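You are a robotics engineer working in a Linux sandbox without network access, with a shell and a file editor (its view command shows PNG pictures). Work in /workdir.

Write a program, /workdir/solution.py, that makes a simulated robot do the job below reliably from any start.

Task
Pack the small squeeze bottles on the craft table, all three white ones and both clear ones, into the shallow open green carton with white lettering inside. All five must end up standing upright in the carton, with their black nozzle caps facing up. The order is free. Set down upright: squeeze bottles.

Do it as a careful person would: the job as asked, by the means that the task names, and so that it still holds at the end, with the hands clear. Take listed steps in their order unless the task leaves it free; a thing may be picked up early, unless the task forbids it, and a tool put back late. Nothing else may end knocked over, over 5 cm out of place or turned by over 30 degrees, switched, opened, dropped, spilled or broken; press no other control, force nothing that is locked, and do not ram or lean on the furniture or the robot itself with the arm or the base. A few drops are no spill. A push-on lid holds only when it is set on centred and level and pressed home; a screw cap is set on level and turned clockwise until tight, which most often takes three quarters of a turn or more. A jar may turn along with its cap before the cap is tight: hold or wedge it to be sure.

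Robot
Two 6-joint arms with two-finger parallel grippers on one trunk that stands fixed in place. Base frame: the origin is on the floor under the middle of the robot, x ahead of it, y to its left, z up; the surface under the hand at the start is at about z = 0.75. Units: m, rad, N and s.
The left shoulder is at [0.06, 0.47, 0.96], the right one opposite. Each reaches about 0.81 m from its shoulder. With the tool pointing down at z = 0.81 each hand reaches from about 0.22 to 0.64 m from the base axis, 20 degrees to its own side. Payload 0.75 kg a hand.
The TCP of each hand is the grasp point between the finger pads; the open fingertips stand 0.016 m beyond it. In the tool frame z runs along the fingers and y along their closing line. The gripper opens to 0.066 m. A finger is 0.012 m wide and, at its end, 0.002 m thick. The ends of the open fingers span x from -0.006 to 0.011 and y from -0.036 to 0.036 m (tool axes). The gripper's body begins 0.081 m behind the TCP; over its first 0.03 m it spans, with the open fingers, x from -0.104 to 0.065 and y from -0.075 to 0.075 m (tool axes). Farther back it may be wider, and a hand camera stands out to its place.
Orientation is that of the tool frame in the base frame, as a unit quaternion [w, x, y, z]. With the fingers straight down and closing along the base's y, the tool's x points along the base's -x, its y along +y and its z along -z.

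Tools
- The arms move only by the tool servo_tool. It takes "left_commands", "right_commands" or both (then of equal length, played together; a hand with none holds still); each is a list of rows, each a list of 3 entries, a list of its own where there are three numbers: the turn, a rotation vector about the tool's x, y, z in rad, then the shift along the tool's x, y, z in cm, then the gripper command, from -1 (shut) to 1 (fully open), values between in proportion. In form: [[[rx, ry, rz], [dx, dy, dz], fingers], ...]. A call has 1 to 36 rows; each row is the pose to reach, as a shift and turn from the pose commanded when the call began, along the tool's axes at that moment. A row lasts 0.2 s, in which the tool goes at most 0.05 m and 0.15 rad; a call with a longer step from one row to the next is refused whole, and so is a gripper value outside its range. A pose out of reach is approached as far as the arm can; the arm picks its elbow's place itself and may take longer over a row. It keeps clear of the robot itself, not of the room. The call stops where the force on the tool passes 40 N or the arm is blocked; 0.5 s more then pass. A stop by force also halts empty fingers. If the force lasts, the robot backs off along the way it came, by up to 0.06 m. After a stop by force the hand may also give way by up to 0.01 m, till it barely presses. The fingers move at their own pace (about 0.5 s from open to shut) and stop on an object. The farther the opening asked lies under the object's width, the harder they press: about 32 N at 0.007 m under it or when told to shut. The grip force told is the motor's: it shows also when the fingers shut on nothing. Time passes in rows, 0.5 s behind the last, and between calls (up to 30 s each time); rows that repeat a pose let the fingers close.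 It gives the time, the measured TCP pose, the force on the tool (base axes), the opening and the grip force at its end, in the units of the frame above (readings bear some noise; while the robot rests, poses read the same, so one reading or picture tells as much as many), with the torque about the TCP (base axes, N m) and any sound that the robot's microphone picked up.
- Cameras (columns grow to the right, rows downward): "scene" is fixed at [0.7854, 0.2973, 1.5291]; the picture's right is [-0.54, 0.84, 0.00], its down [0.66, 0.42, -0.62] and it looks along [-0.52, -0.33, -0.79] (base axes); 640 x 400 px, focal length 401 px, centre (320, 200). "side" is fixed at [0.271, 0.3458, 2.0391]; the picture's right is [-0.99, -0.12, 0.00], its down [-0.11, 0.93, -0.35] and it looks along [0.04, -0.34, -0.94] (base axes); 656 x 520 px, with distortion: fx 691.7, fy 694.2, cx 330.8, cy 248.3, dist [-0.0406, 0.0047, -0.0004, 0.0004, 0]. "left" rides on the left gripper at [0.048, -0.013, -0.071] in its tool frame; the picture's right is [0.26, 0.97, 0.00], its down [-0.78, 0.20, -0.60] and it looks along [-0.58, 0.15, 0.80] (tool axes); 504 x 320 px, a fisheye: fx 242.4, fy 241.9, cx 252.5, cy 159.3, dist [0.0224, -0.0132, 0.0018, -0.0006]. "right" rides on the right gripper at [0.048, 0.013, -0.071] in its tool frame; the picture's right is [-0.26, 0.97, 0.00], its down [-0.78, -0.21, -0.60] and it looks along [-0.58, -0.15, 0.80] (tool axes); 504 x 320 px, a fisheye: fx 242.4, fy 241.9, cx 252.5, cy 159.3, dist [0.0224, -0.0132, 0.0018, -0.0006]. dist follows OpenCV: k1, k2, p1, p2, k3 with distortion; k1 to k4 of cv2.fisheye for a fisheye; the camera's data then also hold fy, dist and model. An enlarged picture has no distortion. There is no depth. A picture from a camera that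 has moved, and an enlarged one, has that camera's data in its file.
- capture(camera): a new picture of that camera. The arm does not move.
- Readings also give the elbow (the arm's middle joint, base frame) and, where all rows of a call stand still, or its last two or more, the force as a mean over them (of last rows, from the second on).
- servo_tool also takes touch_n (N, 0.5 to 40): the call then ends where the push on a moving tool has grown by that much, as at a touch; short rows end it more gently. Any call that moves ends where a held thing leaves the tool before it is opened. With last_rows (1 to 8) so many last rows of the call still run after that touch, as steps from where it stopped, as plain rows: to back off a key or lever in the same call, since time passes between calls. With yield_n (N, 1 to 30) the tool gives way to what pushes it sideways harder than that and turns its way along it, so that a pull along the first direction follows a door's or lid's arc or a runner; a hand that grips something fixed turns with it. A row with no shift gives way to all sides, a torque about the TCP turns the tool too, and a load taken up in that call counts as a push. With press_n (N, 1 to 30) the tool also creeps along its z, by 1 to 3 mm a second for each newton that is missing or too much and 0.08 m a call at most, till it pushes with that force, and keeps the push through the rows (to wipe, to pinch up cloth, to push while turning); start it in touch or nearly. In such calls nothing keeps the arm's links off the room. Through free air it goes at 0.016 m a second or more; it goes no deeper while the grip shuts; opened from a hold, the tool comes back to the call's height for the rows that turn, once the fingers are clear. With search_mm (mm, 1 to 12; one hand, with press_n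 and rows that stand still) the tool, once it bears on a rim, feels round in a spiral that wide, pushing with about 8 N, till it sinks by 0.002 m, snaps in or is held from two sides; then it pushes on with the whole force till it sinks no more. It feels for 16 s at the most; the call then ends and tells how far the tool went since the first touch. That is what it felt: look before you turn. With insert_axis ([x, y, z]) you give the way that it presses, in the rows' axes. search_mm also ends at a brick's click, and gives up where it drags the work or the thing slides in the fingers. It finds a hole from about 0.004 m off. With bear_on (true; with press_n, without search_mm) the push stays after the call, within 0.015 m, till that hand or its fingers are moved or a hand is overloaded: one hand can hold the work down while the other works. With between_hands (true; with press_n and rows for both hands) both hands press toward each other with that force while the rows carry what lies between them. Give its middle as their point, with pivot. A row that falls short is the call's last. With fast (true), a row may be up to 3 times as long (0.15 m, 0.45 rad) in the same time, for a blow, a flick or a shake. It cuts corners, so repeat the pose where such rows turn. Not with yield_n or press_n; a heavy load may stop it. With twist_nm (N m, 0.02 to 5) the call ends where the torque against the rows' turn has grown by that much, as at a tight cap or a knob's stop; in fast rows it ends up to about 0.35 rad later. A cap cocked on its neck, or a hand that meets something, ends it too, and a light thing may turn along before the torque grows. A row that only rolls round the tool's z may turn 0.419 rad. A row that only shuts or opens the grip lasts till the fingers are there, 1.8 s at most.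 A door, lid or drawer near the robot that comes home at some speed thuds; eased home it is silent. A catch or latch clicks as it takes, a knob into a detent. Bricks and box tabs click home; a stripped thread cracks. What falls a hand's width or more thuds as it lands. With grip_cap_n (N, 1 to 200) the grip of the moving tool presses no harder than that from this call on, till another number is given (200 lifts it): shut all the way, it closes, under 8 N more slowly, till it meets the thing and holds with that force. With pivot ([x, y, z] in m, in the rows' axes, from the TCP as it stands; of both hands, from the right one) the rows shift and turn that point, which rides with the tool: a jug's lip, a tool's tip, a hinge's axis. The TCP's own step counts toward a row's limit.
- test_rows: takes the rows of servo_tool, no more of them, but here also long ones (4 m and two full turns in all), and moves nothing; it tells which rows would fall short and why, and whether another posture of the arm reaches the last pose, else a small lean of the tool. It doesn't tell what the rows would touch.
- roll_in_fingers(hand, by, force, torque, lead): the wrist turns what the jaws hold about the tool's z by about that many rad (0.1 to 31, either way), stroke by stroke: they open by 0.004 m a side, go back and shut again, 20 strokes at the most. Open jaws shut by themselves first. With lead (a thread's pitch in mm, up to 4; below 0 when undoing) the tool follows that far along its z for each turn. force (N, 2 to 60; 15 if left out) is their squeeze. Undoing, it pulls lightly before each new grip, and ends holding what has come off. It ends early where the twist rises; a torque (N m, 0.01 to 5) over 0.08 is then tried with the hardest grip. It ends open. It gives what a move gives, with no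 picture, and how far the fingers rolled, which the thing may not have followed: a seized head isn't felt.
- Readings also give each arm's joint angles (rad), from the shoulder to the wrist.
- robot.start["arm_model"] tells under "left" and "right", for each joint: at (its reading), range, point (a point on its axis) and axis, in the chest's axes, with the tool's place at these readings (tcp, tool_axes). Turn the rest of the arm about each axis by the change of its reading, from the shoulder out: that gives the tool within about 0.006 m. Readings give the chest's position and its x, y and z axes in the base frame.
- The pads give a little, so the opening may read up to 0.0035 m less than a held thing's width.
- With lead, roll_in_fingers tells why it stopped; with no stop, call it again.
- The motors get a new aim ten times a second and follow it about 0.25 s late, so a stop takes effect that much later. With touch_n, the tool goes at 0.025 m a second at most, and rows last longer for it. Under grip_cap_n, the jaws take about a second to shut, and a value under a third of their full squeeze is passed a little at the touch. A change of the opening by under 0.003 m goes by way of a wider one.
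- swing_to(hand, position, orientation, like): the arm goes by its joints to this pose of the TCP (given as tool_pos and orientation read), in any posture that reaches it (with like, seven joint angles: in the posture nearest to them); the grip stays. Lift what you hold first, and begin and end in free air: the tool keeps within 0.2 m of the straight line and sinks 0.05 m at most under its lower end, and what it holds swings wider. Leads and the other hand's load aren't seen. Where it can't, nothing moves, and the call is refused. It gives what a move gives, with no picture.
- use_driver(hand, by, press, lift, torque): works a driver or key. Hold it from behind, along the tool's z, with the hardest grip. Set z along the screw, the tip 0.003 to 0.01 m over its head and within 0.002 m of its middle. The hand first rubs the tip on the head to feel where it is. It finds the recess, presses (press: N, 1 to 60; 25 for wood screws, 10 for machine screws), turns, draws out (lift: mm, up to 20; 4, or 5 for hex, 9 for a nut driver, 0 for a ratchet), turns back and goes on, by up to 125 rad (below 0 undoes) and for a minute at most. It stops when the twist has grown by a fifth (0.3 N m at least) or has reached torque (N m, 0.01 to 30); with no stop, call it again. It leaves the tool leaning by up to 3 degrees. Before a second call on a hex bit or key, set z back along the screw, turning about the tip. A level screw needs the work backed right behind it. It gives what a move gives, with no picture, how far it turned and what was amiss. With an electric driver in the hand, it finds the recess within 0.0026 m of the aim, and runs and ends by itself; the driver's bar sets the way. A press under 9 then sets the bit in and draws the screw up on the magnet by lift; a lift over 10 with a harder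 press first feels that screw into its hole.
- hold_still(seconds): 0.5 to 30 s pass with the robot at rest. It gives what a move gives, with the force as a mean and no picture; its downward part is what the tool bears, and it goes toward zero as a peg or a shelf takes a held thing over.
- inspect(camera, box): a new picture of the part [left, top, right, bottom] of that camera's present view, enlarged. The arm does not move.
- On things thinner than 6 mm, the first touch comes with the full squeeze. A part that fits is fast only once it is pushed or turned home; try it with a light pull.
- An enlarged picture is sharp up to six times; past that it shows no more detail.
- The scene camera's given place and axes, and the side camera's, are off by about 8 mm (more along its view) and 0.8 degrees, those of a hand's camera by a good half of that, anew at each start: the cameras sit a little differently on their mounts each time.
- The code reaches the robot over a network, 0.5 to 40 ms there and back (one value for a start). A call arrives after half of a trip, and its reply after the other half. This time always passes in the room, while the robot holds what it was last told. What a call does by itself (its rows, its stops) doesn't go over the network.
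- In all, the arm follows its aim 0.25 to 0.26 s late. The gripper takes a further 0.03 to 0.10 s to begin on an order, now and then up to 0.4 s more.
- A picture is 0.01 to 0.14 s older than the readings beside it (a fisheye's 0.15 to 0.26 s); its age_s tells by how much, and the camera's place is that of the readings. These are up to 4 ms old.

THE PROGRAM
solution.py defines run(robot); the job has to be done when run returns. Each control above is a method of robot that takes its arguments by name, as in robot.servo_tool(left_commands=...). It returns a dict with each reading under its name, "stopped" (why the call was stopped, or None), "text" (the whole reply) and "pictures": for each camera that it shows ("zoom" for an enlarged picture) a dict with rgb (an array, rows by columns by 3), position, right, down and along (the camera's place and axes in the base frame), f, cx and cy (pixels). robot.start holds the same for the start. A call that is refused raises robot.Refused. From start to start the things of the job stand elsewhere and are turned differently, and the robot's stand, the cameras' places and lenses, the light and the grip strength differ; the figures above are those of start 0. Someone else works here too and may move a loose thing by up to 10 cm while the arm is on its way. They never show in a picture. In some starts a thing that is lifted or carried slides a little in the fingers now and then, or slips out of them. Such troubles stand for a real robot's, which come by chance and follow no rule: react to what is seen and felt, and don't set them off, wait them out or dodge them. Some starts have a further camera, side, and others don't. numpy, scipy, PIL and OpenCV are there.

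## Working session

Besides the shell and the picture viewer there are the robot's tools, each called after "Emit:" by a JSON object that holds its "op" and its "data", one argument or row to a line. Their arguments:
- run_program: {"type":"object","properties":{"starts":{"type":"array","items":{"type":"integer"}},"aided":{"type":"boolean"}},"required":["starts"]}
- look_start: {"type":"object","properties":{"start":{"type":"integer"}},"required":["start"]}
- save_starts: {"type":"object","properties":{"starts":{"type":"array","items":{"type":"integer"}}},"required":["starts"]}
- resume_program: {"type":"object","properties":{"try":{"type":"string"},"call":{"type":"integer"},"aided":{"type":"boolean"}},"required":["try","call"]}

Start 0 reads:
time: 0.0
left_tool_pos: [0.2871, 0.0423, 1.051]
left_orientation: [-0.003, 0.0, 1.0, 0.006]
left_wrist_force: [-0.1, -0.5, 0.1]
left_wrist_torque: [-0.05, -0.06, -0.01]
left_gripper_width: 0.0661
left_grasp_force: 0.0
left_joint angles: [1.082, 0.482, 0.0, 0.913, 0.0, 1.761, 1.08]
left_elbow: [0.1486, 0.2997, 1.1967]
right_tool_pos: [0.3678, -0.1988, 1.0316]
right_orientation: [-0.004, -0.001, 1.0, -0.004]
right_wrist_force: [0.3, -0.3, -0.5]
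right_wrist_torque: [0.0, -0.05, -0.02]
right_gripper_width: 0.0659
right_grasp_force: 0.1
right_joint angles: [0.723, 0.183, 0.0, 1.431, 0.0, 1.539, 0.719]
right_elbow: [0.1438, -0.3948, 1.2436]
chest position: [0.0002, -0.0001, 0.9601]
chest axes: [[1.0, 0.0, 0.0], [0.0, 1.0, 0.0], [0.0, 0.0, 1.0]]
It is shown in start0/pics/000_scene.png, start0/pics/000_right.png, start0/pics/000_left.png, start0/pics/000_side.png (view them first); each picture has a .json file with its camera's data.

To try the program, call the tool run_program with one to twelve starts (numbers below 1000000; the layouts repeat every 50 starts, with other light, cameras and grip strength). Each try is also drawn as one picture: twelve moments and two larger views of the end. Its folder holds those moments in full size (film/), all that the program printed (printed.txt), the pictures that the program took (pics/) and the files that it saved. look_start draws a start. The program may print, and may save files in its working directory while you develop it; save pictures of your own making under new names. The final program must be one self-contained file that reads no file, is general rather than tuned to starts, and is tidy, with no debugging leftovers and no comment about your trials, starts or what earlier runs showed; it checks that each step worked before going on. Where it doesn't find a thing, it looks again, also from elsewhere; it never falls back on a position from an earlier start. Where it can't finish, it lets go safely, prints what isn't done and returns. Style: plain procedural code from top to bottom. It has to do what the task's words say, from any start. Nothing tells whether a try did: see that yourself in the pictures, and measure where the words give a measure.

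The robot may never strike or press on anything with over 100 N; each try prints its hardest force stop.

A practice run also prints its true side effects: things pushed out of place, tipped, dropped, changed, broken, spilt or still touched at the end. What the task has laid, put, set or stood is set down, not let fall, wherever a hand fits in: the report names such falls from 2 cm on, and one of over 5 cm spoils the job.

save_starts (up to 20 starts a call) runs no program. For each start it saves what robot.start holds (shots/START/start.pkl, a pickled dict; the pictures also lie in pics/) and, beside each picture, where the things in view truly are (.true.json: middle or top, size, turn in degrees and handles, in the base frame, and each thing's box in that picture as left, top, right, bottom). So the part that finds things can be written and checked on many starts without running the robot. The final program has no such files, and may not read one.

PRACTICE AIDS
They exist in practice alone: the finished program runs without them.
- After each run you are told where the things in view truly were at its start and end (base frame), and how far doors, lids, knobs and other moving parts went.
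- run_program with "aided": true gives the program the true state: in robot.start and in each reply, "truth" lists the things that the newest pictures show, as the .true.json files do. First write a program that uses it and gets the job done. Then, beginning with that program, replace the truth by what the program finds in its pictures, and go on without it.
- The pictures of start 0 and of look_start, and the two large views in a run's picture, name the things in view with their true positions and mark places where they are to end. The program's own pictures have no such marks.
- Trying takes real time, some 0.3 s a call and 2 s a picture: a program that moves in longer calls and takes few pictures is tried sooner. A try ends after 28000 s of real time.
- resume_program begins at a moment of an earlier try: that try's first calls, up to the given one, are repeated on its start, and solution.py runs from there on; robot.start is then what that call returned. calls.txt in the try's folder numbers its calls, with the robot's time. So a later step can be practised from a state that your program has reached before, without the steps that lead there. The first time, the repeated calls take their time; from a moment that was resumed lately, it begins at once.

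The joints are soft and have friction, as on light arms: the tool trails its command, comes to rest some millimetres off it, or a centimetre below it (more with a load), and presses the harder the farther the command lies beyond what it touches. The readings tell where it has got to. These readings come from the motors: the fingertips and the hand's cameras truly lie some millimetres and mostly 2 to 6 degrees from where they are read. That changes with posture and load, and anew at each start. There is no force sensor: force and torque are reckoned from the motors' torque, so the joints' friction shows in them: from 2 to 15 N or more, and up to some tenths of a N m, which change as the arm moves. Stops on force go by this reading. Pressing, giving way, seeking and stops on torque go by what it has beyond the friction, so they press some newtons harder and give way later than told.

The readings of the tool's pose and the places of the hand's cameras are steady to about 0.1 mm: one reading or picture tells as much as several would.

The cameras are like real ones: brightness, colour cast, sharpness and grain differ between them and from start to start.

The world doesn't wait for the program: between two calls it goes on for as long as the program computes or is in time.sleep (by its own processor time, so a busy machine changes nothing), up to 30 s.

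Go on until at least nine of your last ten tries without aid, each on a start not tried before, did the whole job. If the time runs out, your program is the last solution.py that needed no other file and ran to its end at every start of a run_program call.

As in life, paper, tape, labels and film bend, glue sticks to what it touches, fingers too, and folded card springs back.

```bash
cd /workdir; ls -laR . | head -50; cat start0/pics/*.json; nproc; free -g; python3 -c "import numpy, scipy, cv2, PIL; print(numpy.__version__, scipy.__version__, cv2.__version__, PIL.__version__)"; python3 --version; pip list 2>/dev/null
```

```text
.:
total 16
drwxr-xr-x  4 agent agent 4096 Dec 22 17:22 .
drwxr-xr-x 22 root  root  4096 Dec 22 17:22 ..
drwxr-xr-x  2 agent agent 4096 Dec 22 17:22 pics
drwxr-xr-x  3 agent agent 4096 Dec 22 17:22 start0

./pics:
total 8
drwxr-xr-x 2 agent agent 4096 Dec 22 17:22 .
drwxr-xr-x 4 agent agent 4096 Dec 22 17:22 ..

./start0:
total 12
drwxr-xr-x 3 agent agent 4096 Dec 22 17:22 .
drwxr-xr-x 4 agent agent 4096 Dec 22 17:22 ..
drwxr-xr-x 2 agent agent 4096 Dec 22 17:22 pics

./start0/pics:
total 1380
drwxr-xr-x 2 agent agent   4096 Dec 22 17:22 .
drwxr-xr-x 3 agent agent   4096 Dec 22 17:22 ..
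-rw-r--r-- 1 agent agent    272 Jan  1  1970 000_left.json
-rw-r--r-- 1 agent agent 246881 Jan  1  1970 000_left.png
-rw-r--r-- 1 agent agent    278 Jan  1  1970 000_right.json
-rw-r--r-- 1 agent agent 235986 Jan  1  1970 000_right.png
-rw-r--r-- 1 agent agent    196 Jan  1  1970 000_scene.json
-rw-r--r-- 1 agent agent 434334 Jan  1  1970 000_scene.png
-rw-r--r-- 1 agent agent    277 Jan  1  1970 000_side.json
-rw-r--r-- 1 agent agent 459513 Jan  1  1970 000_side.png
{"position": [0.2403, 0.0289, 1.122], "right": [-0.2551, 0.9668, 0.0159], "down": [0.781, 0.1962, 0.593], "along": [0.5702, 0.1637, -0.8051], "f": 242.4, "cx": 252.5, "cy": 159.3, "fy": 241.9, "dist": [0.0224, -0.0132, 0.0018, -0.0006], "model": "fisheye", "age_s": 0.228}{"position": [0.3196, -0.1861, 1.1031], "right": [0.2549, 0.9669, -0.0083], "down": [0.7822, -0.2012, 0.5896], "along": [0.5685, -0.1568, -0.8076], "f": 242.4, "cx": 252.5, "cy": 159.3, "fy": 241.9, "dist": [0.0224, -0.0132, 0.0018, -0.0006], "model": "fisheye", "age_s": 0.207}{"position": [0.7854, 0.2973, 1.5291], "right": [-0.5361, 0.8442, 0.0], "down": [0.6643, 0.4219, -0.617], "along": [-0.5209, -0.3308, -0.787], "f": 400.9, "cx": 320.0, "cy": 200.0, "age_s": 0.116}{"position": [0.271, 0.3458, 2.0391], "right": [-0.9931, -0.1171, 0.0], "down": [-0.1099, 0.9321, -0.3452], "along": [0.0404, -0.3428, -0.9385], "f": 691.7, "cx": 330.8, "cy": 248.3, "fy": 694.2, "dist": [-0.0406, 0.0047, -0.0004, 0.0004, 0], "model": "radial", "age_s": 0.129}2
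               total        used        free      shared  buff/cache   available
Mem:               3           0           3           0           0           3
Swap:              0           0           0
2.3.5 1.16.1 4.12.0 12.3.0
Python 3.13.15
```

View /workdir/start0/pics/000_scene.png

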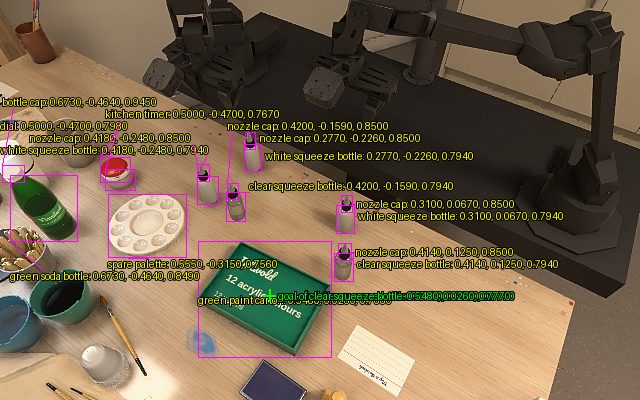

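View /workdir/start0/pics/000_side.png

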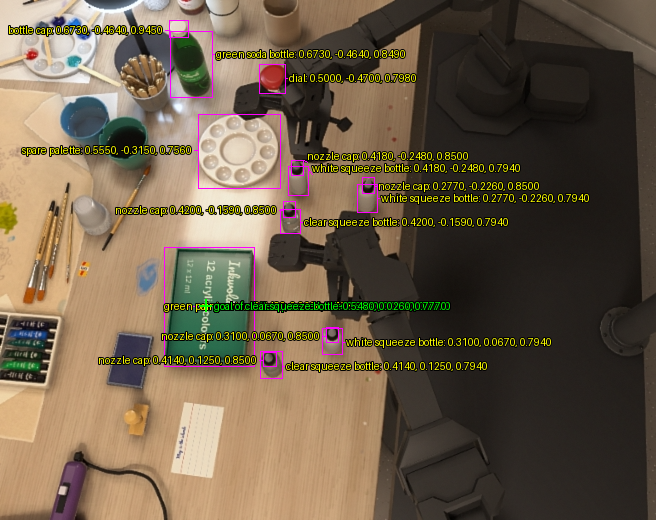

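View /workdir/start0/pics/000_left.png

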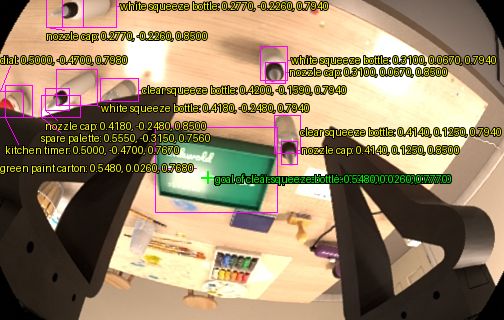

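View /workdir/start0/pics/000_right.png

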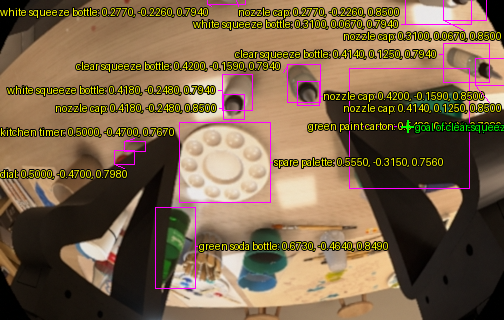

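Emit:
{"op": "save_starts", "data": {
  "starts": [0,1,2,3,4,5,6,7,8,9,10,11,12,13,14,15,16,17,18,19]
}}

```text
shots/0: start.pkl, pics/000_scene.true.json, pics/000_right.true.json, pics/000_left.true.json, pics/000_side.true.json
shots/1: start.pkl, pics/000_scene.true.json, pics/000_right.true.json, pics/000_left.true.json, pics/000_side.true.json
shots/2: start.pkl, pics/000_scene.true.json, pics/000_right.true.json, pics/000_left.true.json, pics/000_side.true.json
shots/3: start.pkl, pics/000_scene.true.json, pics/000_right.true.json, pics/000_left.true.json, pics/000_side.true.json
shots/4: start.pkl, pics/000_scene.true.json, pics/000_right.true.json, pics/000_left.true.json, pics/000_side.true.json
shots/5: start.pkl, pics/000_scene.true.json, pics/000_right.true.json, pics/000_left.true.json, pics/000_side.true.json
shots/6: start.pkl, pics/000_scene.true.json, pics/000_right.true.json, pics/000_left.true.json, pics/000_side.true.json
shots/7: start.pkl, pics/000_scene.true.json, pics/000_right.true.json, pics/000_left.true.json, pics/000_side.true.json
shots/8: start.pkl, pics/000_scene.true.json, pics/000_right.true.json, pics/000_left.true.json, pics/000_side.true.json
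shots/9: start.pkl, pics/000_scene.true.json, pics/000_right.true.json, pics/000_left.true.json, pics/000_side.true.json
shots/10: start.pkl, pics/000_scene.true.json, pics/000_right.true.json, pics/000_left.true.json, pics/000_side.true.json
shots/11: start.pkl, pics/000_scene.true.json, pics/000_right.true.json, pics/000_left.true.json, pics/000_side.true.json
shots/12: start.pkl, pics/000_scene.true.json, pics/000_right.true.json, pics/000_left.true.json, pics/000_side.true.json
shots/13: start.pkl, pics/000_scene.true.json, pics/000_right.true.json, pics/000_left.true.json, pics/000_side.true.json
shots/14: start.pkl, pics/000_scene.true.json, pics/000_right.true.json, pics/000_left.true.json, pics/000_side.true.json
shots/15: start.pkl, pics/000_scene.true.json, pics/000_right.true.json, pics/000_left.true.json, pics/000_side.true.json
shots/16: start.pkl, pics/000_scene.true.json, pics/000_right.true.json, pics/000_left.true.json, pics/000_side.true.json
shots/17: start.pkl, pics/000_scene.true.json, pics/000_right.true.json, pics/000_left.true.json, pics/000_side.true.json
shots/18: start.pkl, pics/000_scene.true.json, pics/000_right.true.json, pics/000_left.true.json, pics/000_side.true.json
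shots/19: start.pkl, pics/000_scene.true.json, pics/000_right.true.json, pics/000_left.true.json, pics/000_side.true.json
```

```bash
cd /workdir; ls shots/0 shots/0/pics; cat shots/0/pics/000_scene.true.json; echo; python3 -c "
import pickle
s=pickle.load(open('shots/0/start.pkl','rb'))
for k,v in s.items():
    if k=='pictures':
        for c,p in v.items(): print(c,{a:(b if a!='rgb' else b.shape) for a,b in p.items()})
    else: print(k,repr(v))
"
```

```text
shots/0:
pics
start.pkl

shots/0/pics:
000_left.json
000_left.png
000_left.true.json
000_right.json
000_right.png
000_right.true.json
000_scene.json
000_scene.png
000_scene.true.json
000_side.json
000_side.png
000_side.true.json
{"time_s": 0.0, "things": [{"name": "white squeeze bottle", "centre": [0.418, -0.248, 0.794], "size": [0.036, 0.036, 0.088], "yaw": -172.0, "tilt": 0, "foot_top_z": [0.75, 0.838], "box": [197, 176, 218, 204]}, {"name": "green paint carton", "centre": [0.548, 0.026, 0.768], "size": [0.218, 0.147, 0.036], "yaw": 95.0, "tilt": 0, "foot_top_z": [0.75, 0.786], "box": [198, 241, 331, 357]}, {"name": "clear squeeze bottle", "centre": [0.414, 0.125, 0.794], "size": [0.036, 0.036, 0.088], "yaw": -29.0, "tilt": 0, "foot_top_z": [0.75, 0.838], "box": [334, 253, 353, 281]}, {"name": "white squeeze bottle", "centre": [0.277, -0.226, 0.794], "size": [0.036, 0.036, 0.088], "yaw": 92.0, "tilt": 0, "foot_top_z": [0.75, 0.838], "box": [244, 144, 261, 171]}, {"name": "white squeeze bottle", "centre": [0.31, 0.067, 0.794], "size": [0.036, 0.036, 0.088], "yaw": 116.0, "tilt": 0, "foot_top_z": [0.75, 0.838], "box": [336, 205, 354, 233]}, {"name": "clear squeeze bottle", "centre": [0.42, -0.159, 0.794], "size": [0.036, 0.036, 0.088], "yaw": 145.0, "tilt": 0, "foot_top_z": [0.75, 0.838], "box": [226, 192, 245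, 221]}, {"name": "nozzle cap", "centre": [0.418, -0.248, 0.85], "size": [0.024, 0.024, 0.044], "yaw": -172.0, "tilt": 0, "foot_top_z": [0.828, 0.873], "box": [197, 164, 209, 181]}, {"name": "nozzle cap", "centre": [0.42, -0.159, 0.85], "size": [0.024, 0.024, 0.044], "yaw": 145.0, "tilt": 0, "foot_top_z": [0.828, 0.873], "box": [227, 183, 238, 199]}, {"name": "nozzle cap", "centre": [0.31, 0.067, 0.85], "size": [0.024, 0.024, 0.044], "yaw": 116.0, "tilt": 0, "foot_top_z": [0.828, 0.873], "box": [341, 195, 352, 212]}, {"name": "nozzle cap", "centre": [0.277, -0.226, 0.85], "size": [0.024, 0.024, 0.044], "yaw": 92.0, "tilt": 0, "foot_top_z": [0.828, 0.873], "box": [245, 132, 255, 149]}, {"name": "nozzle cap", "centre": [0.414, 0.125, 0.85], "size": [0.024, 0.024, 0.044], "yaw": -29.0, "tilt": 0, "foot_top_z": [0.828, 0.873], "box": [338, 243, 351, 260]}, {"name": "spare palette", "centre": [0.555, -0.315, 0.756], "size": [0.17, 0.17, 0.012], "yaw": 180.0, "tilt": 0, "foot_top_z": [0.75, 0.762], "box": [108, 194, 186, 257]}, {"name": "dial", "centre": [0.5, -0.47, 0.798], "moves": "turns", "axis": [0.0, 0.0, -1.0], "pivot": [0.5, -0.47, 0.789], "now": 0.0, "shut_open": [0.0, 355.0], "box": [100, 157, 130, 182]}, {"name": "kitchen timer", "centre": [0.5, -0.47, 0.767], "size": [0.062, 0.062, 0.034], "yaw": -90.0, "tilt": 0, "foot_top_z": [0.75, 0.784], "box": [105, 169, 135, 190]}, {"name": "bottle cap", "centre": [0.673, -0.464, 0.945], "size": [0.032, 0.032, 0.013], "yaw": 170.0, "tilt": 0, "foot_top_z": [0.938, 0.951], "box": [2, 165, 24, 182]}, {"name": "green soda bottle", "centre": [0.673, -0.464, 0.849], "size": [0.064, 0.064, 0.198], "yaw": 170.0, "tilt": 0, "foot_top_z": [0.75, 0.948], "box": [10, 175, 77, 241]}]}
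stopped None
text 'time: 0.0\nleft_tool_pos: [0.2871, 0.0423, 1.051]\nleft_orientation: [-0.003, 0.0, 1.0, 0.006]\nleft_wrist_force: [-0.1, -0.5, 0.1]\nleft_wrist_torque: [-0.05, -0.06, -0.01]\nleft_gripper_width: 0.0661\nleft_grasp_force: 0.0\nleft_joint angles: [1.082, 0.482, 0.0, 0.913, 0.0, 1.761, 1.08]\nleft_elbow: [0.1486, 0.2997, 1.1967]\nright_tool_pos: [0.3678, -0.1988, 1.0316]\nright_orientation: [-0.004, -0.001, 1.0, -0.004]\nright_wrist_force: [0.3, -0.3, -0.5]\nright_wrist_torque: [0.0, -0.05, -0.02]\nright_gripper_width: 0.0659\nright_grasp_force: 0.1\nright_joint angles: [0.723, 0.183, 0.0, 1.431, 0.0, 1.539, 0.719]\nright_elbow: [0.1438, -0.3948, 1.2436]\nchest position: [0.0002, -0.0001, 0.9601]\nchest axes: [[1.0, 0.0, 0.0], [0.0, 1.0, 0.0], [0.0, 0.0, 1.0]]'
time 0.0
left_tool_pos [0.2871, 0.0423, 1.051]
left_orientation [-0.003, 0.0, 1.0, 0.006]
left_wrist_force [-0.1, -0.5, 0.1]
left_wrist_torque [-0.05, -0.06, -0.01]
left_gripper_width 0.0661
left_grasp_force 0.0
left_joint angles [1.082, 0.482, 0.0, 0.913, 0.0, 1.761, 1.08]
left_elbow [0.1486, 0.2997, 1.1967]
right_tool_pos [0.3678, -0.1988, 1.0316]
right_orientation [-0.004, -0.001, 1.0, -0.004]
right_wrist_force [0.3, -0.3, -0.5]
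right_wrist_torque [0.0, -0.05, -0.02]
right_gripper_width 0.0659
right_grasp_force 0.1
right_joint angles [0.723, 0.183, 0.0, 1.431, 0.0, 1.539, 0.719]
right_elbow [0.1438, -0.3948, 1.2436]
chest position [0.0002, -0.0001, 0.9601]
chest axes [[1.0, 0.0, 0.0], [0.0, 1.0, 0.0], [0.0, 0.0, 1.0]]
scene {'position': array([0.7854, 0.2973, 1.5291]), 'right': array([-0.5361,  0.8442,  0.    ]), 'down': array([ 0.6643,  0.4219, -0.617 ]), 'along': array([-0.5209, -0.3308, -0.787 ]), 'f': 400.9, 'cx': 320.0, 'cy': 200.0, 'age_s': 0.116, 'rgb': (400, 640, 3)}
right {'position': array([ 0.3196, -0.1861,  1.1031]), 'right': array([ 0.2549,  0.9669, -0.0083]), 'down': array([ 0.7822, -0.2012,  0.5896]), 'along': array([ 0.5685, -0.1568, -0.8076]), 'f': 242.4, 'cx': 252.5, 'cy': 159.3, 'fy': 241.9, 'dist': array([ 0.0224, -0.0132,  0.0018, -0.0006]), 'model': 'fisheye', 'age_s': 0.207, 'rgb': (320, 504, 3)}
left {'position': array([0.2403, 0.0289, 1.122 ]), 'right': array([-0.2551,  0.9668,  0.0159]), 'down': array([0.781 , 0.1962, 0.593 ]), 'along': array([ 0.5702,  0.1637, -0.8051]), 'f': 242.4, 'cx': 252.5, 'cy': 159.3, 'fy': 241.9, 'dist': array([ 0.0224, -0.0132,  0.0018, -0.0006]), 'model': 'fisheye', 'age_s': 0.228, 'rgb': (320, 504, 3)}
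side {'position': array([0.271 , 0.3458, 2.0391]), 'right': array([-0.9931, -0.1171,  0.    ]), 'down': array([-0.1099,  0.9321, -0.3452]), 'along': array([ 0.0404, -0.3428, -0.9385]), 'f': 691.7, 'cx': 330.8, 'cy': 248.3, 'fy': 694.2, 'dist': array([-0.0406,  0.0047, -0.0004,  0.0004,  0.    ]), 'model': 'radial', 'age_s': 0.129, 'rgb': (520, 656, 3)}
arm_model {'left': {'at': [1.0821, 0.48241, 0.0, 0.91246, 0.00052, 1.76121, 1.08088], 'range': [[-3.05433, 3.05433], [-1.81514, 1.22173], [0.0, 0.0], [0.03491, 3.10669], [-3.05433, 3.05433], [-1.8326, 2.19911], [-3.05433, 3.05433]], 'point': [[0.06, 0.47, -0.048], [0.06, 0.47, 0.0], [0.06, 0.47, 0.0], [0.1501, 0.3006, 0.2381], [0.2426, 0.1267, 0.2732], [0.2888, 0.0398, 0.2907], [0.288, 0.0411, 0.1859]], 'axis': [[0.0, 0.0, -1.0], [0.8829, 0.4695, 0.0], [0.0, 0.0, 0.0], [0.8829, 0.4695, 0.0], [-0.4623, 0.8693, -0.175], [0.883, 0.4694, -0.0006], [0.0073, -0.0125, 0.9999]], 'slides': [False, False, False, False, False, False, False], 'tcp': [0.2874, 0.0423, 0.0909], 'tool_axes': [[-1.0, 0.0005, 0.0065], [0.0005, 0.9999, 0.0125], [-0.0065, 0.0125, -0.9999]]}, 'right': {'at': [0.72204, 0.18239, 0.0, 1.43152, 0.00087, 1.53955, 0.7196], 'range': [[-3.05433, 3.05433], [-1.81514, 1.22173], [0.0, 0.0], [0.03491, 3.10669], [-3.05433, 3.05433], [-1.8326, 2.19911], [-3.05433, 3.05433]], 'point': [[0.06, -0.47, -0.0481], [0.06, -0.47, 0.0], [0.06, -0.47, 0.0], [0.1448, -0.3953, 0.2842], [0.2948, -0.2633, 0.2756], [0.3698, -0.1973, 0.2713], [0.3688, -0.198, 0.1665]], 'axis': [[0.0, 0.0, 1.0], [-0.6609, 0.7505, 0.0], [0.0, 0.0, 0.0], [-0.6609, 0.7505, 0.0], [0.7498, 0.6602, -0.0431], [-0.6608, 0.7505, 0.0008], [-0.0095, -0.0073, -0.9999]], 'slides': [False, False, False, False, False, False, False], 'tcp': [0.3679, -0.1987, 0.0716], 'tool_axes':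 [[-1.0, -0.0014, 0.0087], [-0.0015, 1.0, -0.0072], [-0.0087, -0.0073, -0.9999]]}}
```

```bash
cd /workdir; cat > lay.py <<'E'
import pickle,json,glob,sys,os
import numpy as np
def things(n):
    T={}
    for f in glob.glob(f'shots/{n}/pics/*.true.json'):
        for t in json.load(open(f))['things']:
            T[(t['name'],tuple(t['centre']))]=t
    return list(T.values())
if __name__=='__main__':
  for n in sorted(int(x) for x in os.listdir('shots')):
    s=pickle.load(open(f'shots/{n}/start.pkl','rb'))
    print(n,list(s['pictures']),s['left_tool_pos'],s['right_tool_pos'],s['chest position'],s['pictures']['scene']['position'],s['pictures']['scene']['f'], s['arm_model']['left']['point'][1])
    for t in sorted(things(n),key=lambda t:t['name']):
        if t['name'] in('nozzle cap','dial','bottle cap'): continue
        print('    ',t['name'],t['centre'],t.get('size'),t.get('yaw'),t.get('tilt'),t.get('foot_top_z'))
E
python3 lay.py
```

```text
0 ['scene', 'right', 'left', 'side'] [0.2871, 0.0423, 1.051] [0.3678, -0.1988, 1.0316] [0.0002, -0.0001, 0.9601] [0.7854 0.2973 1.5291] 400.9 [0.06, 0.47, 0.0]
     clear squeeze bottle [0.414, 0.125, 0.794] [0.036, 0.036, 0.088] -29.0 0 [0.75, 0.838]
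     clear squeeze bottle [0.42, -0.159, 0.794] [0.036, 0.036, 0.088] 145.0 0 [0.75, 0.838]
     green paint carton [0.548, 0.026, 0.768] [0.218, 0.147, 0.036] 95.0 0 [0.75, 0.786]
     green soda bottle [0.673, -0.464, 0.849] [0.064, 0.064, 0.198] 170.0 0 [0.75, 0.948]
     kitchen timer [0.5, -0.47, 0.767] [0.062, 0.062, 0.034] -90.0 0 [0.75, 0.784]
     spare palette [0.555, -0.315, 0.756] [0.17, 0.17, 0.012] 180.0 0 [0.75, 0.762]
     white squeeze bottle [0.418, -0.248, 0.794] [0.036, 0.036, 0.088] -172.0 0 [0.75, 0.838]
     white squeeze bottle [0.277, -0.226, 0.794] [0.036, 0.036, 0.088] 92.0 0 [0.75, 0.838]
     white squeeze bottle [0.31, 0.067, 0.794] [0.036, 0.036, 0.088] 116.0 0 [0.75, 0.838]
1 ['scene', 'right', 'left', 'side'] [0.3666, 0.2014, 0.9915] [0.3744, -0.1858, 1.0088] [-0.0001, -0.0001, 0.9601] [ 0.8172 -0.3578  1.5549] 526.1 [0.06, 0.47, 0.0]
     clear squeeze bottle [0.417, 0.172, 0.794] [0.036, 0.036, 0.088] 51.0 0 [0.75, 0.838]
     clear squeeze bottle [0.419, 0.002, 0.794] [0.036, 0.036, 0.088] -5.0 0 [0.75, 0.838]
     green paint carton [0.592, 0.023, 0.768] [0.218, 0.147, 0.036] -177.0 0 [0.75, 0.786]
     kitchen timer [0.55, -0.42, 0.767] [0.062, 0.062, 0.034] -90.0 0 [0.75, 0.784]
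     rubber stamp [0.69, 0.3, 0.786] [0.054, 0.028, 0.072] -90.0 0 [0.75, 0.822]
     spare palette [0.605, -0.265, 0.756] [0.17, 0.17, 0.012] 180.0 0 [0.75, 0.762]
     white squeeze bottle [0.635, -0.096, 0.794] [0.036, 0.036, 0.088] -8.0 0 [0.75, 0.838]
     white squeeze bottle [0.271, -0.206, 0.794] [0.036, 0.036, 0.088] 6.0 0 [0.75, 0.838]
     white squeeze bottle [0.3, 0.167, 0.794] [0.036, 0.036, 0.088] 119.0 0 [0.75, 0.838]
     work card [0.58, 0.32, 0.75] [0.125, 0.075, 0.0] -90.0 0 [0.75, 0.75]
2 ['scene', 'right', 'left', 'side'] [0.3304, 0.1283, 1.0591] [0.3352, -0.1138, 1.0042] [0.0001, -0.0001, 0.96] [0.6742 0.335  1.5643] 395.1 [0.06, 0.47, 0.0]
     clear squeeze bottle [0.538, 0.223, 0.794] [0.036, 0.036, 0.088] 118.0 0 [0.75, 0.838]
     clear squeeze bottle [0.296, -0.064, 0.794] [0.036, 0.036, 0.088] 22.0 0 [0.75, 0.838]
     green paint carton [0.467, -0.065, 0.768] [0.218, 0.147, 0.036] -17.0 0 [0.75, 0.786]
     kitchen timer [0.45, -0.42, 0.767] [0.062, 0.062, 0.034] -90.0 0 [0.75, 0.784]
     rubber stamp [0.59, 0.3, 0.786] [0.054, 0.028, 0.072] -90.0 0 [0.75, 0.822]
     spare palette [0.505, -0.265, 0.756] [0.17, 0.17, 0.012] 180.0 0 [0.75, 0.762]
     white squeeze bottle [0.382, -0.232, 0.794] [0.036, 0.036, 0.088] -59.0 0 [0.75, 0.838]
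     white squeeze bottle [0.263, -0.127, 0.794] [0.036, 0.036, 0.088] 14.0 0 [0.75, 0.838]
     white squeeze bottle [0.295, 0.32, 0.794] [0.036, 0.036, 0.088] -78.0 0 [0.75, 0.838]
     work card [0.48, 0.32, 0.75] [0.125, 0.075, 0.0] -90.0 0 [0.75, 0.75]
3 ['scene', 'right', 'left', 'side'] [0.3399, 0.0997, 0.9795] [0.4006, -0.2533, 1.0054] [-0.0002, 0.0001, 0.9601] [0.6881 0.2501 1.562 ] 413.7 [0.06, 0.47, 0.0]
     clear squeeze bottle [0.481, 0.219, 0.794] [0.036, 0.036, 0.088] -179.0 0 [0.75, 0.838]
     clear squeeze bottle [0.238, -0.14, 0.794] [0.036, 0.036, 0.088] 118.0 0 [0.75, 0.838]
     green paint carton [0.49, -0.033, 0.768] [0.218, 0.147, 0.036] 179.0 0 [0.75, 0.786]
     green soda bottle [0.623, -0.414, 0.849] [0.064, 0.064, 0.198] 170.0 0 [0.75, 0.948]
     kitchen timer [0.45, -0.42, 0.767] [0.062, 0.062, 0.034] -90.0 0 [0.75, 0.784]
     spare palette [0.505, -0.265, 0.756] [0.17, 0.17, 0.012] 180.0 0 [0.75, 0.762]
     white squeeze bottle [0.314, -0.059, 0.794] [0.036, 0.036, 0.088] -83.0 0 [0.75, 0.838]
     white squeeze bottle [0.312, -0.284, 0.794] [0.036, 0.036, 0.088] 129.0 0 [0.75, 0.838]
     white squeeze bottle [0.304, 0.168, 0.794] [0.036, 0.036, 0.088] -176.0 0 [0.75, 0.838]
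4 ['scene', 'right', 'left', 'side'] [0.3444, 0.0815, 1.016] [0.3392, -0.2452, 1.0623] [0.0001, 0.0001, 0.96] [9.1050e-01 1.4000e-03 1.5451e+00] 406.9 [0.06, 0.47, 0.0]
     clear squeeze bottle [0.424, 0.196, 0.794] [0.036, 0.036, 0.088] 100.0 0 [0.75, 0.838]
     clear squeeze bottle [0.271, -0.245, 0.794] [0.036, 0.036, 0.088] -25.0 0 [0.75, 0.838]
     green paint carton [0.57, -0.007, 0.768] [0.218, 0.147, 0.036] 113.0 0 [0.75, 0.786]
     kitchen timer [0.55, -0.52, 0.767] [0.062, 0.062, 0.034] -90.0 0 [0.75, 0.784]
     rubber stamp [0.69, 0.2, 0.786] [0.054, 0.028, 0.072] -90.0 0 [0.75, 0.822]
     spare palette [0.605, -0.365, 0.756] [0.17, 0.17, 0.012] 180.0 0 [0.75, 0.762]
     white squeeze bottle [0.587, -0.235, 0.794] [0.036, 0.036, 0.088] 142.0 0 [0.75, 0.838]
     white squeeze bottle [0.386, -0.214, 0.794] [0.036, 0.036, 0.088] -94.0 0 [0.75, 0.838]
     white squeeze bottle [0.384, 0.135, 0.794] [0.036, 0.036, 0.088] -137.0 0 [0.75, 0.838]
     work card [0.58, 0.22, 0.75] [0.125, 0.075, 0.0] -90.0 0 [0.75, 0.75]
5 ['scene', 'right', 'left', 'side'] [0.3671, 0.2753, 1.0748] [0.2851, -0.0513, 1.0693] [-0.0001, -0.0, 0.96] [ 0.4864 -0.4539  1.5597] 478.9 [0.06, 0.47, 0.0]
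     clear squeeze bottle [0.357, 0.232, 0.794] [0.036, 0.036, 0.088] -145.0 0 [0.75, 0.838]
     clear squeeze bottle [0.318, 0.105, 0.794] [0.036, 0.036, 0.088] 100.0 0 [0.75, 0.838]
     green paint carton [0.521, 0.03, 0.768] [0.218, 0.147, 0.036] 166.0 0 [0.75, 0.786]
     hair dryer cord [0.604, 0.49, 0.769] None None None None
     hair dryer plug [0.525, 0.6, 0.802] [0.036, 0.04, 0.043] 0.0 89 [0.782, 0.823]
     rubber stamp [0.64, 0.35, 0.786] [0.054, 0.028, 0.072] -90.0 0 [0.75, 0.822]
     spare palette [0.555, -0.215, 0.756] [0.17, 0.17, 0.012] 180.0 0 [0.75, 0.762]
     white squeeze bottle [0.352, -0.152, 0.794] [0.036, 0.036, 0.088] 127.0 0 [0.75, 0.838]
     white squeeze bottle [0.397, -0.212, 0.794] [0.036, 0.036, 0.088] -17.0 0 [0.75, 0.838]
     white squeeze bottle [0.325, 0.339, 0.794] [0.036, 0.036, 0.088] 58.0 0 [0.75, 0.838]
     work card [0.53, 0.37, 0.75] [0.125, 0.075, 0.0] -90.0 0 [0.75, 0.75]
6 ['scene', 'right', 'left', 'side'] [0.3824, 0.2361, 0.9964] [0.2811, -0.0714, 1.0764] [-0.0001, 0.0001, 0.9598] [ 0.5681 -0.3731  1.5527] 460.3 [0.06, 0.47, 0.0]
     blue ink pad [0.632, 0.195, 0.756] [0.1, 0.07, 0.012] -90.0 0 [0.75, 0.762]
     clear squeeze bottle [0.39, 0.337, 0.794] [0.036, 0.036, 0.088] 134.0 0 [0.75, 0.838]
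     clear squeeze bottle [0.243, -0.04, 0.794] [0.036, 0.036, 0.088] 65.0 0 [0.75, 0.838]
     green paint carton [0.45, 0.041, 0.768] [0.218, 0.147, 0.036] -132.0 0 [0.75, 0.786]
     hair dryer cord [0.554, 0.44, 0.769] None None None None
     hair dryer plug [0.475, 0.55, 0.802] [0.036, 0.04, 0.043] 0.0 89 [0.782, 0.823]
     rubber stamp [0.59, 0.3, 0.786] [0.054, 0.028, 0.072] -90.0 0 [0.75, 0.822]
     white squeeze bottle [0.382, -0.237, 0.794] [0.036, 0.036, 0.088] -180.0 0 [0.75, 0.838]
     white squeeze bottle [0.327, -0.131, 0.794] [0.036, 0.036, 0.088] 3.0 0 [0.75, 0.838]
     white squeeze bottle [0.276, 0.295, 0.794] [0.036, 0.036, 0.088] -150.0 0 [0.75, 0.838]
     work card [0.48, 0.32, 0.75] [0.125, 0.075, 0.0] -90.0 0 [0.75, 0.75]
7 ['scene', 'right', 'left', 'side'] [0.3245, 0.1413, 1.0045] [0.3227, -0.1456, 1.0106] [0.0, 0.0002, 0.96] [0.6461 0.3991 1.5894] 448.9 [0.06, 0.47, 0.0]
     clear squeeze bottle [0.307, 0.212, 0.794] [0.036, 0.036, 0.088] 10.0 0 [0.75, 0.838]
     clear squeeze bottle [0.29, -0.111, 0.794] [0.036, 0.036, 0.088] -168.0 0 [0.75, 0.838]
     green paint carton [0.434, 0.075, 0.768] [0.218, 0.147, 0.036] -11.0 0 [0.75, 0.786]
     kitchen timer [0.45, -0.42, 0.767] [0.062, 0.062, 0.034] -90.0 0 [0.75, 0.784]
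     rubber stamp [0.59, 0.3, 0.786] [0.054, 0.028, 0.072] -90.0 0 [0.75, 0.822]
     spare palette [0.505, -0.265, 0.756] [0.17, 0.17, 0.012] 180.0 0 [0.75, 0.762]
     white squeeze bottle [0.529, -0.119, 0.794] [0.036, 0.036, 0.088] -46.0 0 [0.75, 0.838]
     white squeeze bottle [0.314, -0.219, 0.794] [0.036, 0.036, 0.088] -164.0 0 [0.75, 0.838]
     white squeeze bottle [0.277, 0.321, 0.794] [0.036, 0.036, 0.088] 159.0 0 [0.75, 0.838]
     work card [0.48, 0.32, 0.75] [0.125, 0.075, 0.0] -90.0 0 [0.75, 0.75]
8 ['scene', 'right', 'left', 'side'] [0.4075, 0.2275, 0.9962] [0.3341, -0.1172, 1.0372] [0.0001, -0.0001, 0.9598] [ 0.6729 -0.4682  1.496 ] 549.5 [0.06, 0.47, 0.0]
     blue ink pad [0.732, 0.195, 0.756] [0.1, 0.07, 0.012] -90.0 0 [0.75, 0.762]
     clear squeeze bottle [0.415, 0.22, 0.794] [0.036, 0.036, 0.088] -32.0 0 [0.75, 0.838]
     clear squeeze bottle [0.337, -0.159, 0.794] [0.036, 0.036, 0.088] 3.0 0 [0.75, 0.838]
     green paint carton [0.575, 0.064, 0.768] [0.218, 0.147, 0.036] 99.0 0 [0.75, 0.786]
     hair dryer cord [0.654, 0.44, 0.769] None None None None
     hair dryer plug [0.575, 0.55, 0.802] [0.036, 0.04, 0.043] 0.0 89 [0.782, 0.823]
     rubber stamp [0.69, 0.3, 0.786] [0.054, 0.028, 0.072] -90.0 0 [0.75, 0.822]
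     white squeeze bottle [0.42, -0.077, 0.794] [0.036, 0.036, 0.088] 178.0 0 [0.75, 0.838]
     white squeeze bottle [0.279, -0.089, 0.794] [0.036, 0.036, 0.088] 90.0 0 [0.75, 0.838]
     white squeeze bottle [0.313, 0.176, 0.794] [0.036, 0.036, 0.088] 17.0 0 [0.75, 0.838]
     work card [0.58, 0.32, 0.75] [0.125, 0.075, 0.0] -90.0 0 [0.75, 0.75]
9 ['scene', 'right', 'left', 'side'] [0.3573, 0.2179, 1.02] [0.3304, -0.1281, 1.0173] [-0.0, 0.0, 0.9601] [ 1.0952 -0.3581  1.62  ] 549.5 [0.06, 0.47, 0.0]
     clear squeeze bottle [0.504, 0.18, 0.794] [0.036, 0.036, 0.088] -100.0 0 [0.75, 0.838]
     clear squeeze bottle [0.251, -0.143, 0.794] [0.036, 0.036, 0.088] -63.0 0 [0.75, 0.838]
     green paint carton [0.332, 0.056, 0.768] [0.218, 0.147, 0.036] -90.0 0 [0.75, 0.786]
     hair dryer cord [0.604, 0.44, 0.769] None None None None
     rubber stamp [0.64, 0.3, 0.786] [0.054, 0.028, 0.072] -90.0 0 [0.75, 0.822]
     spare palette [0.555, -0.265, 0.756] [0.17, 0.17, 0.012] 180.0 0 [0.75, 0.762]
     white squeeze bottle [0.524, -0.017, 0.794] [0.036, 0.036, 0.088] 45.0 0 [0.75, 0.838]
     white squeeze bottle [0.506, -0.142, 0.794] [0.036, 0.036, 0.088] 144.0 0 [0.75, 0.838]
     white squeeze bottle [0.376, 0.244, 0.794] [0.036, 0.036, 0.088] -167.0 0 [0.75, 0.838]
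     work card [0.53, 0.32, 0.75] [0.125, 0.075, 0.0] -90.0 0 [0.75, 0.75]
10 ['scene', 'right', 'left', 'side'] [0.4092, 0.3981, 0.9937] [0.2878, -0.0356, 1.0462] [0.0002, -0.0003, 0.9599] [ 0.6211 -0.3083  1.5874] 549.5 [0.06, 0.47, 0.0]
     clear squeeze bottle [0.413, 0.41, 0.794] [0.036, 0.036, 0.088] 83.0 0 [0.75, 0.838]
     clear squeeze bottle [0.223, 0.061, 0.794] [0.036, 0.036, 0.088] 147.0 0 [0.75, 0.838]
     dryer switch [0.683, 0.486, 0.804] None None None None
     green paint carton [0.421, 0.165, 0.768] [0.218, 0.147, 0.036] 19.0 0 [0.75, 0.786]
     hair dryer cord [0.554, 0.49, 0.769] None None None None
     hair dryer plug [0.475, 0.6, 0.802] [0.036, 0.04, 0.043] 0.0 89 [0.782, 0.823]
     rubber stamp [0.59, 0.35, 0.786] [0.054, 0.028, 0.072] -90.0 0 [0.75, 0.822]
     white squeeze bottle [0.373, -0.053, 0.794] [0.036, 0.036, 0.088] -111.0 0 [0.75, 0.838]
     white squeeze bottle [0.319, -0.171, 0.794] [0.036, 0.036, 0.088] -16.0 0 [0.75, 0.838]
     white squeeze bottle [0.312, 0.397, 0.794] [0.036, 0.036, 0.088] 43.0 0 [0.75, 0.838]
     work card [0.48, 0.37, 0.75] [0.125, 0.075, 0.0] -90.0 0 [0.75, 0.75]
11 ['scene', 'right', 'left', 'side'] [0.2665, 0.1147, 1.075] [0.3277, -0.136, 1.0582] [0.0, 0.0002, 0.9599] [ 0.5705 -0.3544  1.5638] 483.3 [0.06, 0.47, 0.0]
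     clear squeeze bottle [0.434, 0.309, 0.794] [0.036, 0.036, 0.088] 20.0 0 [0.75, 0.838]
     clear squeeze bottle [0.419, -0.12, 0.794] [0.036, 0.036, 0.088] 39.0 0 [0.75, 0.838]
     green paint carton [0.509, 0.059, 0.768] [0.218, 0.147, 0.036] 64.0 0 [0.75, 0.786]
     spare palette [0.605, -0.265, 0.756] [0.17, 0.17, 0.012] 180.0 0 [0.75, 0.762]
     white squeeze bottle [0.443, -0.202, 0.794] [0.036, 0.036, 0.088] 133.0 0 [0.75, 0.838]
     white squeeze bottle [0.326, -0.128, 0.794] [0.036, 0.036, 0.088] -106.0 0 [0.75, 0.838]
     white squeeze bottle [0.324, 0.166, 0.794] [0.036, 0.036, 0.088] -161.0 0 [0.75, 0.838]
12 ['scene', 'right', 'left', 'side'] [0.2887, 0.0297, 1.0384] [0.3367, -0.2486, 1.0616] [0.0001, 0.0002, 0.9601] [ 0.3741 -0.9888  1.6286] 549.5 [0.06, 0.47, 0.0]
     clear squeeze bottle [0.544, 0.175, 0.794] [0.036, 0.036, 0.088] -27.0 0 [0.75, 0.838]
     clear squeeze bottle [0.282, -0.169, 0.794] [0.036, 0.036, 0.088] -145.0 0 [0.75, 0.838]
     green paint carton [0.496, -0.069, 0.768] [0.218, 0.147, 0.036] -33.0 0 [0.75, 0.786]
     kitchen timer [0.5, -0.47, 0.767] [0.062, 0.062, 0.034] -90.0 0 [0.75, 0.784]
     spare palette [0.555, -0.315, 0.756] [0.17, 0.17, 0.012] 180.0 0 [0.75, 0.762]
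     white squeeze bottle [0.412, -0.259, 0.794] [0.036, 0.036, 0.088] -143.0 0 [0.75, 0.838]
     white squeeze bottle [0.385, -0.334, 0.794] [0.036, 0.036, 0.088] -121.0 0 [0.75, 0.838]
     white squeeze bottle [0.242, 0.142, 0.794] [0.036, 0.036, 0.088] -8.0 0 [0.75, 0.838]
13 ['scene', 'right', 'left', 'side'] [0.3971, 0.2475, 1.0126] [0.351, -0.044, 0.9839] [0.0002, -0.0, 0.96] [ 1.0132 -0.52    1.6244] 549.5 [0.06, 0.47, 0.0]
     clear squeeze bottle [0.385, 0.282, 0.794] [0.036, 0.036, 0.088] 143.0 0 [0.75, 0.838]
     clear squeeze bottle [0.251, 0.054, 0.794] [0.036, 0.036, 0.088] 131.0 0 [0.75, 0.838]
     green paint carton [0.514, 0.01, 0.768] [0.218, 0.147, 0.036] 111.0 0 [0.75, 0.786]
     hair dryer cord [0.604, 0.44, 0.769] None None None None
     hair dryer plug [0.525, 0.55, 0.802] [0.036, 0.04, 0.043] 0.0 89 [0.782, 0.823]
     rubber stamp [0.64, 0.3, 0.786] [0.054, 0.028, 0.072] -90.0 0 [0.75, 0.822]
     spare palette [0.555, -0.265, 0.756] [0.17, 0.17, 0.012] 180.0 0 [0.75, 0.762]
     white squeeze bottle [0.386, -0.183, 0.794] [0.036, 0.036, 0.088] -66.0 0 [0.75, 0.838]
     white squeeze bottle [0.361, -0.112, 0.794] [0.036, 0.036, 0.088] -141.0 0 [0.75, 0.838]
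     white squeeze bottle [0.318, 0.36, 0.794] [0.036, 0.036, 0.088] -78.0 0 [0.75, 0.838]
     work card [0.53, 0.32, 0.75] [0.125, 0.075, 0.0] -90.0 0 [0.75, 0.75]
14 ['scene', 'right', 'left', 'side'] [0.4708, 0.3593, 1.0012] [0.3533, -0.0201, 0.986] [0.0001, 0.0001, 0.9601] [1.0163 0.0151 1.3407] 549.5 [0.06, 0.47, 0.0]
     blue ink pad [0.632, 0.245, 0.756] [0.1, 0.07, 0.012] -90.0 0 [0.75, 0.762]
     clear squeeze bottle [0.291, 0.332, 0.794] [0.036, 0.036, 0.088] -157.0 0 [0.75, 0.838]
     clear squeeze bottle [0.278, 0.064, 0.794] [0.036, 0.036, 0.088] 49.0 0 [0.75, 0.838]
     green paint carton [0.436, 0.086, 0.768] [0.218, 0.147, 0.036] -108.0 0 [0.75, 0.786]
     hair dryer cord [0.554, 0.49, 0.769] None None None None
     hair dryer plug [0.475, 0.6, 0.802] [0.036, 0.04, 0.043] 0.0 89 [0.782, 0.823]
     rubber stamp [0.59, 0.35, 0.786] [0.054, 0.028, 0.072] -90.0 0 [0.75, 0.822]
     white squeeze bottle [0.333, -0.173, 0.794] [0.036, 0.036, 0.088] 15.0 0 [0.75, 0.838]
     white squeeze bottle [0.317, -0.083, 0.794] [0.036, 0.036, 0.088] 14.0 0 [0.75, 0.838]
     white squeeze bottle [0.234, 0.393, 0.794] [0.036, 0.036, 0.088] 141.0 0 [0.75, 0.838]
     work card [0.48, 0.37, 0.75] [0.125, 0.075, 0.0] -90.0 0 [0.75, 0.75]
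15 ['scene', 'right', 'left', 'side'] [0.3535, 0.2231, 1.0297] [0.3504, -0.0465, 0.9802] [-0.0, 0.0, 0.96] [ 1.0628 -0.3114  1.66  ] 549.5 [0.06, 0.47, 0.0]
     blue ink pad [0.632, 0.245, 0.756] [0.1, 0.07, 0.012] -90.0 0 [0.75, 0.762]
     clear squeeze bottle [0.274, 0.254, 0.794] [0.036, 0.036, 0.088] -109.0 0 [0.75, 0.838]
     clear squeeze bottle [0.234, -0.029, 0.794] [0.036, 0.036, 0.088] 31.0 0 [0.75, 0.838]
     green paint carton [0.455, 0.086, 0.768] [0.218, 0.147, 0.036] 124.0 0 [0.75, 0.786]
     rubber stamp [0.59, 0.35, 0.786] [0.054, 0.028, 0.072] -90.0 0 [0.75, 0.822]
     spare palette [0.505, -0.215, 0.756] [0.17, 0.17, 0.012] 180.0 0 [0.75, 0.762]
     white squeeze bottle [0.445, -0.087, 0.794] [0.036, 0.036, 0.088] 43.0 0 [0.75, 0.838]
     white squeeze bottle [0.371, -0.136, 0.794] [0.036, 0.036, 0.088] -102.0 0 [0.75, 0.838]
     white squeeze bottle [0.274, 0.369, 0.794] [0.036, 0.036, 0.088] 98.0 0 [0.75, 0.838]
     work card [0.48, 0.37, 0.75] [0.125, 0.075, 0.0] -90.0 0 [0.75, 0.75]
16 ['scene', 'right', 'left', 'side'] [0.4072, 0.2305, 1.0101] [0.3422, -0.0909, 0.9754] [-0.0001, 0.0, 0.96] [ 0.7466 -0.5067  1.3365] 549.5 [0.06, 0.47, 0.0]
     blue ink pad [0.632, 0.195, 0.756] [0.1, 0.07, 0.012] -90.0 0 [0.75, 0.762]
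     clear squeeze bottle [0.369, 0.303, 0.794] [0.036, 0.036, 0.088] -30.0 0 [0.75, 0.838]
     clear squeeze bottle [0.388, -0.141, 0.794] [0.036, 0.036, 0.088] -75.0 0 [0.75, 0.838]
     green paint carton [0.453, 0.056, 0.768] [0.218, 0.147, 0.036] 146.0 0 [0.75, 0.786]
     hair dryer cord [0.554, 0.44, 0.769] None None None None
     rubber stamp [0.59, 0.3, 0.786] [0.054, 0.028, 0.072] -90.0 0 [0.75, 0.822]
     spare palette [0.505, -0.265, 0.756] [0.17, 0.17, 0.012] 180.0 0 [0.75, 0.762]
     white squeeze bottle [0.509, -0.105, 0.794] [0.036, 0.036, 0.088] -82.0 0 [0.75, 0.838]
     white squeeze bottle [0.243, -0.163, 0.794] [0.036, 0.036, 0.088] -55.0 0 [0.75, 0.838]
     white squeeze bottle [0.253, 0.258, 0.794] [0.036, 0.036, 0.088] -166.0 0 [0.75, 0.838]
     work card [0.48, 0.32, 0.75] [0.125, 0.075, 0.0] -90.0 0 [0.75, 0.75]
17 ['scene', 'right', 'left', 'side'] [0.3852, 0.274, 1.0425] [0.3509, -0.0473, 0.9867] [-0.0001, -0.0, 0.9601] [ 0.9258 -0.3387  1.3491] 549.5 [0.06, 0.47, 0.0]
     clear squeeze bottle [0.43, 0.408, 0.794] [0.036, 0.036, 0.088] 174.0 0 [0.75, 0.838]
     clear squeeze bottle [0.365, 0.084, 0.794] [0.036, 0.036, 0.088] -167.0 0 [0.75, 0.838]
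     green paint carton [0.563, 0.043, 0.768] [0.218, 0.147, 0.036] -109.0 0 [0.75, 0.786]
     hair dryer cord [0.604, 0.49, 0.769] None None None None
     rubber stamp [0.64, 0.35, 0.786] [0.054, 0.028, 0.072] -90.0 0 [0.75, 0.822]
     spare palette [0.555, -0.215, 0.756] [0.17, 0.17, 0.012] 180.0 0 [0.75, 0.762]
     white squeeze bottle [0.426, -0.125, 0.794] [0.036, 0.036, 0.088] -160.0 0 [0.75, 0.838]
     white squeeze bottle [0.346, 0.025, 0.794] [0.036, 0.036, 0.088] -35.0 0 [0.75, 0.838]
     white squeeze bottle [0.428, 0.296, 0.794] [0.036, 0.036, 0.088] 167.0 0 [0.75, 0.838]
     work card [0.53, 0.37, 0.75] [0.125, 0.075, 0.0] -90.0 0 [0.75, 0.75]
18 ['scene', 'right', 'left', 'side'] [0.3386, 0.2472, 1.0695] [0.3344, -0.1151, 1.0307] [0.0, -0.0, 0.9601] [ 0.6467 -0.4062  1.5251] 549.5 [0.06, 0.47, 0.0]
     clear squeeze bottle [0.521, 0.264, 0.794] [0.036, 0.036, 0.088] 111.0 0 [0.75, 0.838]
     clear squeeze bottle [0.342, 0.048, 0.794] [0.036, 0.036, 0.088] -178.0 0 [0.75, 0.838]
     green paint carton [0.475, 0.112, 0.768] [0.218, 0.147, 0.036] -85.0 0 [0.75, 0.786]
     kitchen timer [0.45, -0.37, 0.767] [0.062, 0.062, 0.034] -90.0 0 [0.75, 0.784]
     spare palette [0.505, -0.215, 0.756] [0.17, 0.17, 0.012] 180.0 0 [0.75, 0.762]
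     white squeeze bottle [0.309, -0.054, 0.794] [0.036, 0.036, 0.088] 173.0 0 [0.75, 0.838]
     white squeeze bottle [0.362, -0.205, 0.794] [0.036, 0.036, 0.088] -140.0 0 [0.75, 0.838]
     white squeeze bottle [0.317, 0.154, 0.794] [0.036, 0.036, 0.088] -106.0 0 [0.75, 0.838]
     work card [0.48, 0.37, 0.75] [0.125, 0.075, 0.0] -90.0 0 [0.75, 0.75]
19 ['scene', 'right', 'left', 'side'] [0.3383, 0.106, 1.0157] [0.3577, -0.2168, 0.988] [-0.0001, 0.0, 0.9599] [0.8349 0.4324 1.8251] 549.5 [0.06, 0.47, 0.0]
     clear squeeze bottle [0.464, 0.164, 0.794] [0.036, 0.036, 0.088] -45.0 0 [0.75, 0.838]
     clear squeeze bottle [0.29, -0.214, 0.794] [0.036, 0.036, 0.088] 165.0 0 [0.75, 0.838]
     green paint carton [0.527, -0.024, 0.768] [0.218, 0.147, 0.036] 89.0 0 [0.75, 0.786]
     kitchen timer [0.5, -0.47, 0.767] [0.062, 0.062, 0.034] -90.0 0 [0.75, 0.784]
     spare palette [0.555, -0.315, 0.756] [0.17, 0.17, 0.012] 180.0 0 [0.75, 0.762]
     white squeeze bottle [0.348, -0.13, 0.794] [0.036, 0.036, 0.088] -27.0 0 [0.75, 0.838]
     white squeeze bottle [0.412, -0.243, 0.794] [0.036, 0.036, 0.088] 96.0 0 [0.75, 0.838]
     white squeeze bottle [0.266, 0.15, 0.794] [0.036, 0.036, 0.088] 37.0 0 [0.75, 0.838]
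     work card [0.53, 0.27, 0.75] [0.125, 0.075, 0.0] -90.0 0 [0.75, 0.75]
```

```bash
cd /workdir; python3 -c "
import pickle,numpy as np
from PIL import Image
for a in (0,):
  ims=[pickle.load(open(f'shots/{n}/start.pkl','rb'))['pictures']['scene']['rgb'] for n in range(a,a+12)]
  Image.fromarray(np.vstack([np.hstack(ims[i*3:i*3+3]) for i in range(4)])).save(f'm{a}.png')
"
```

```text
(no output)
```

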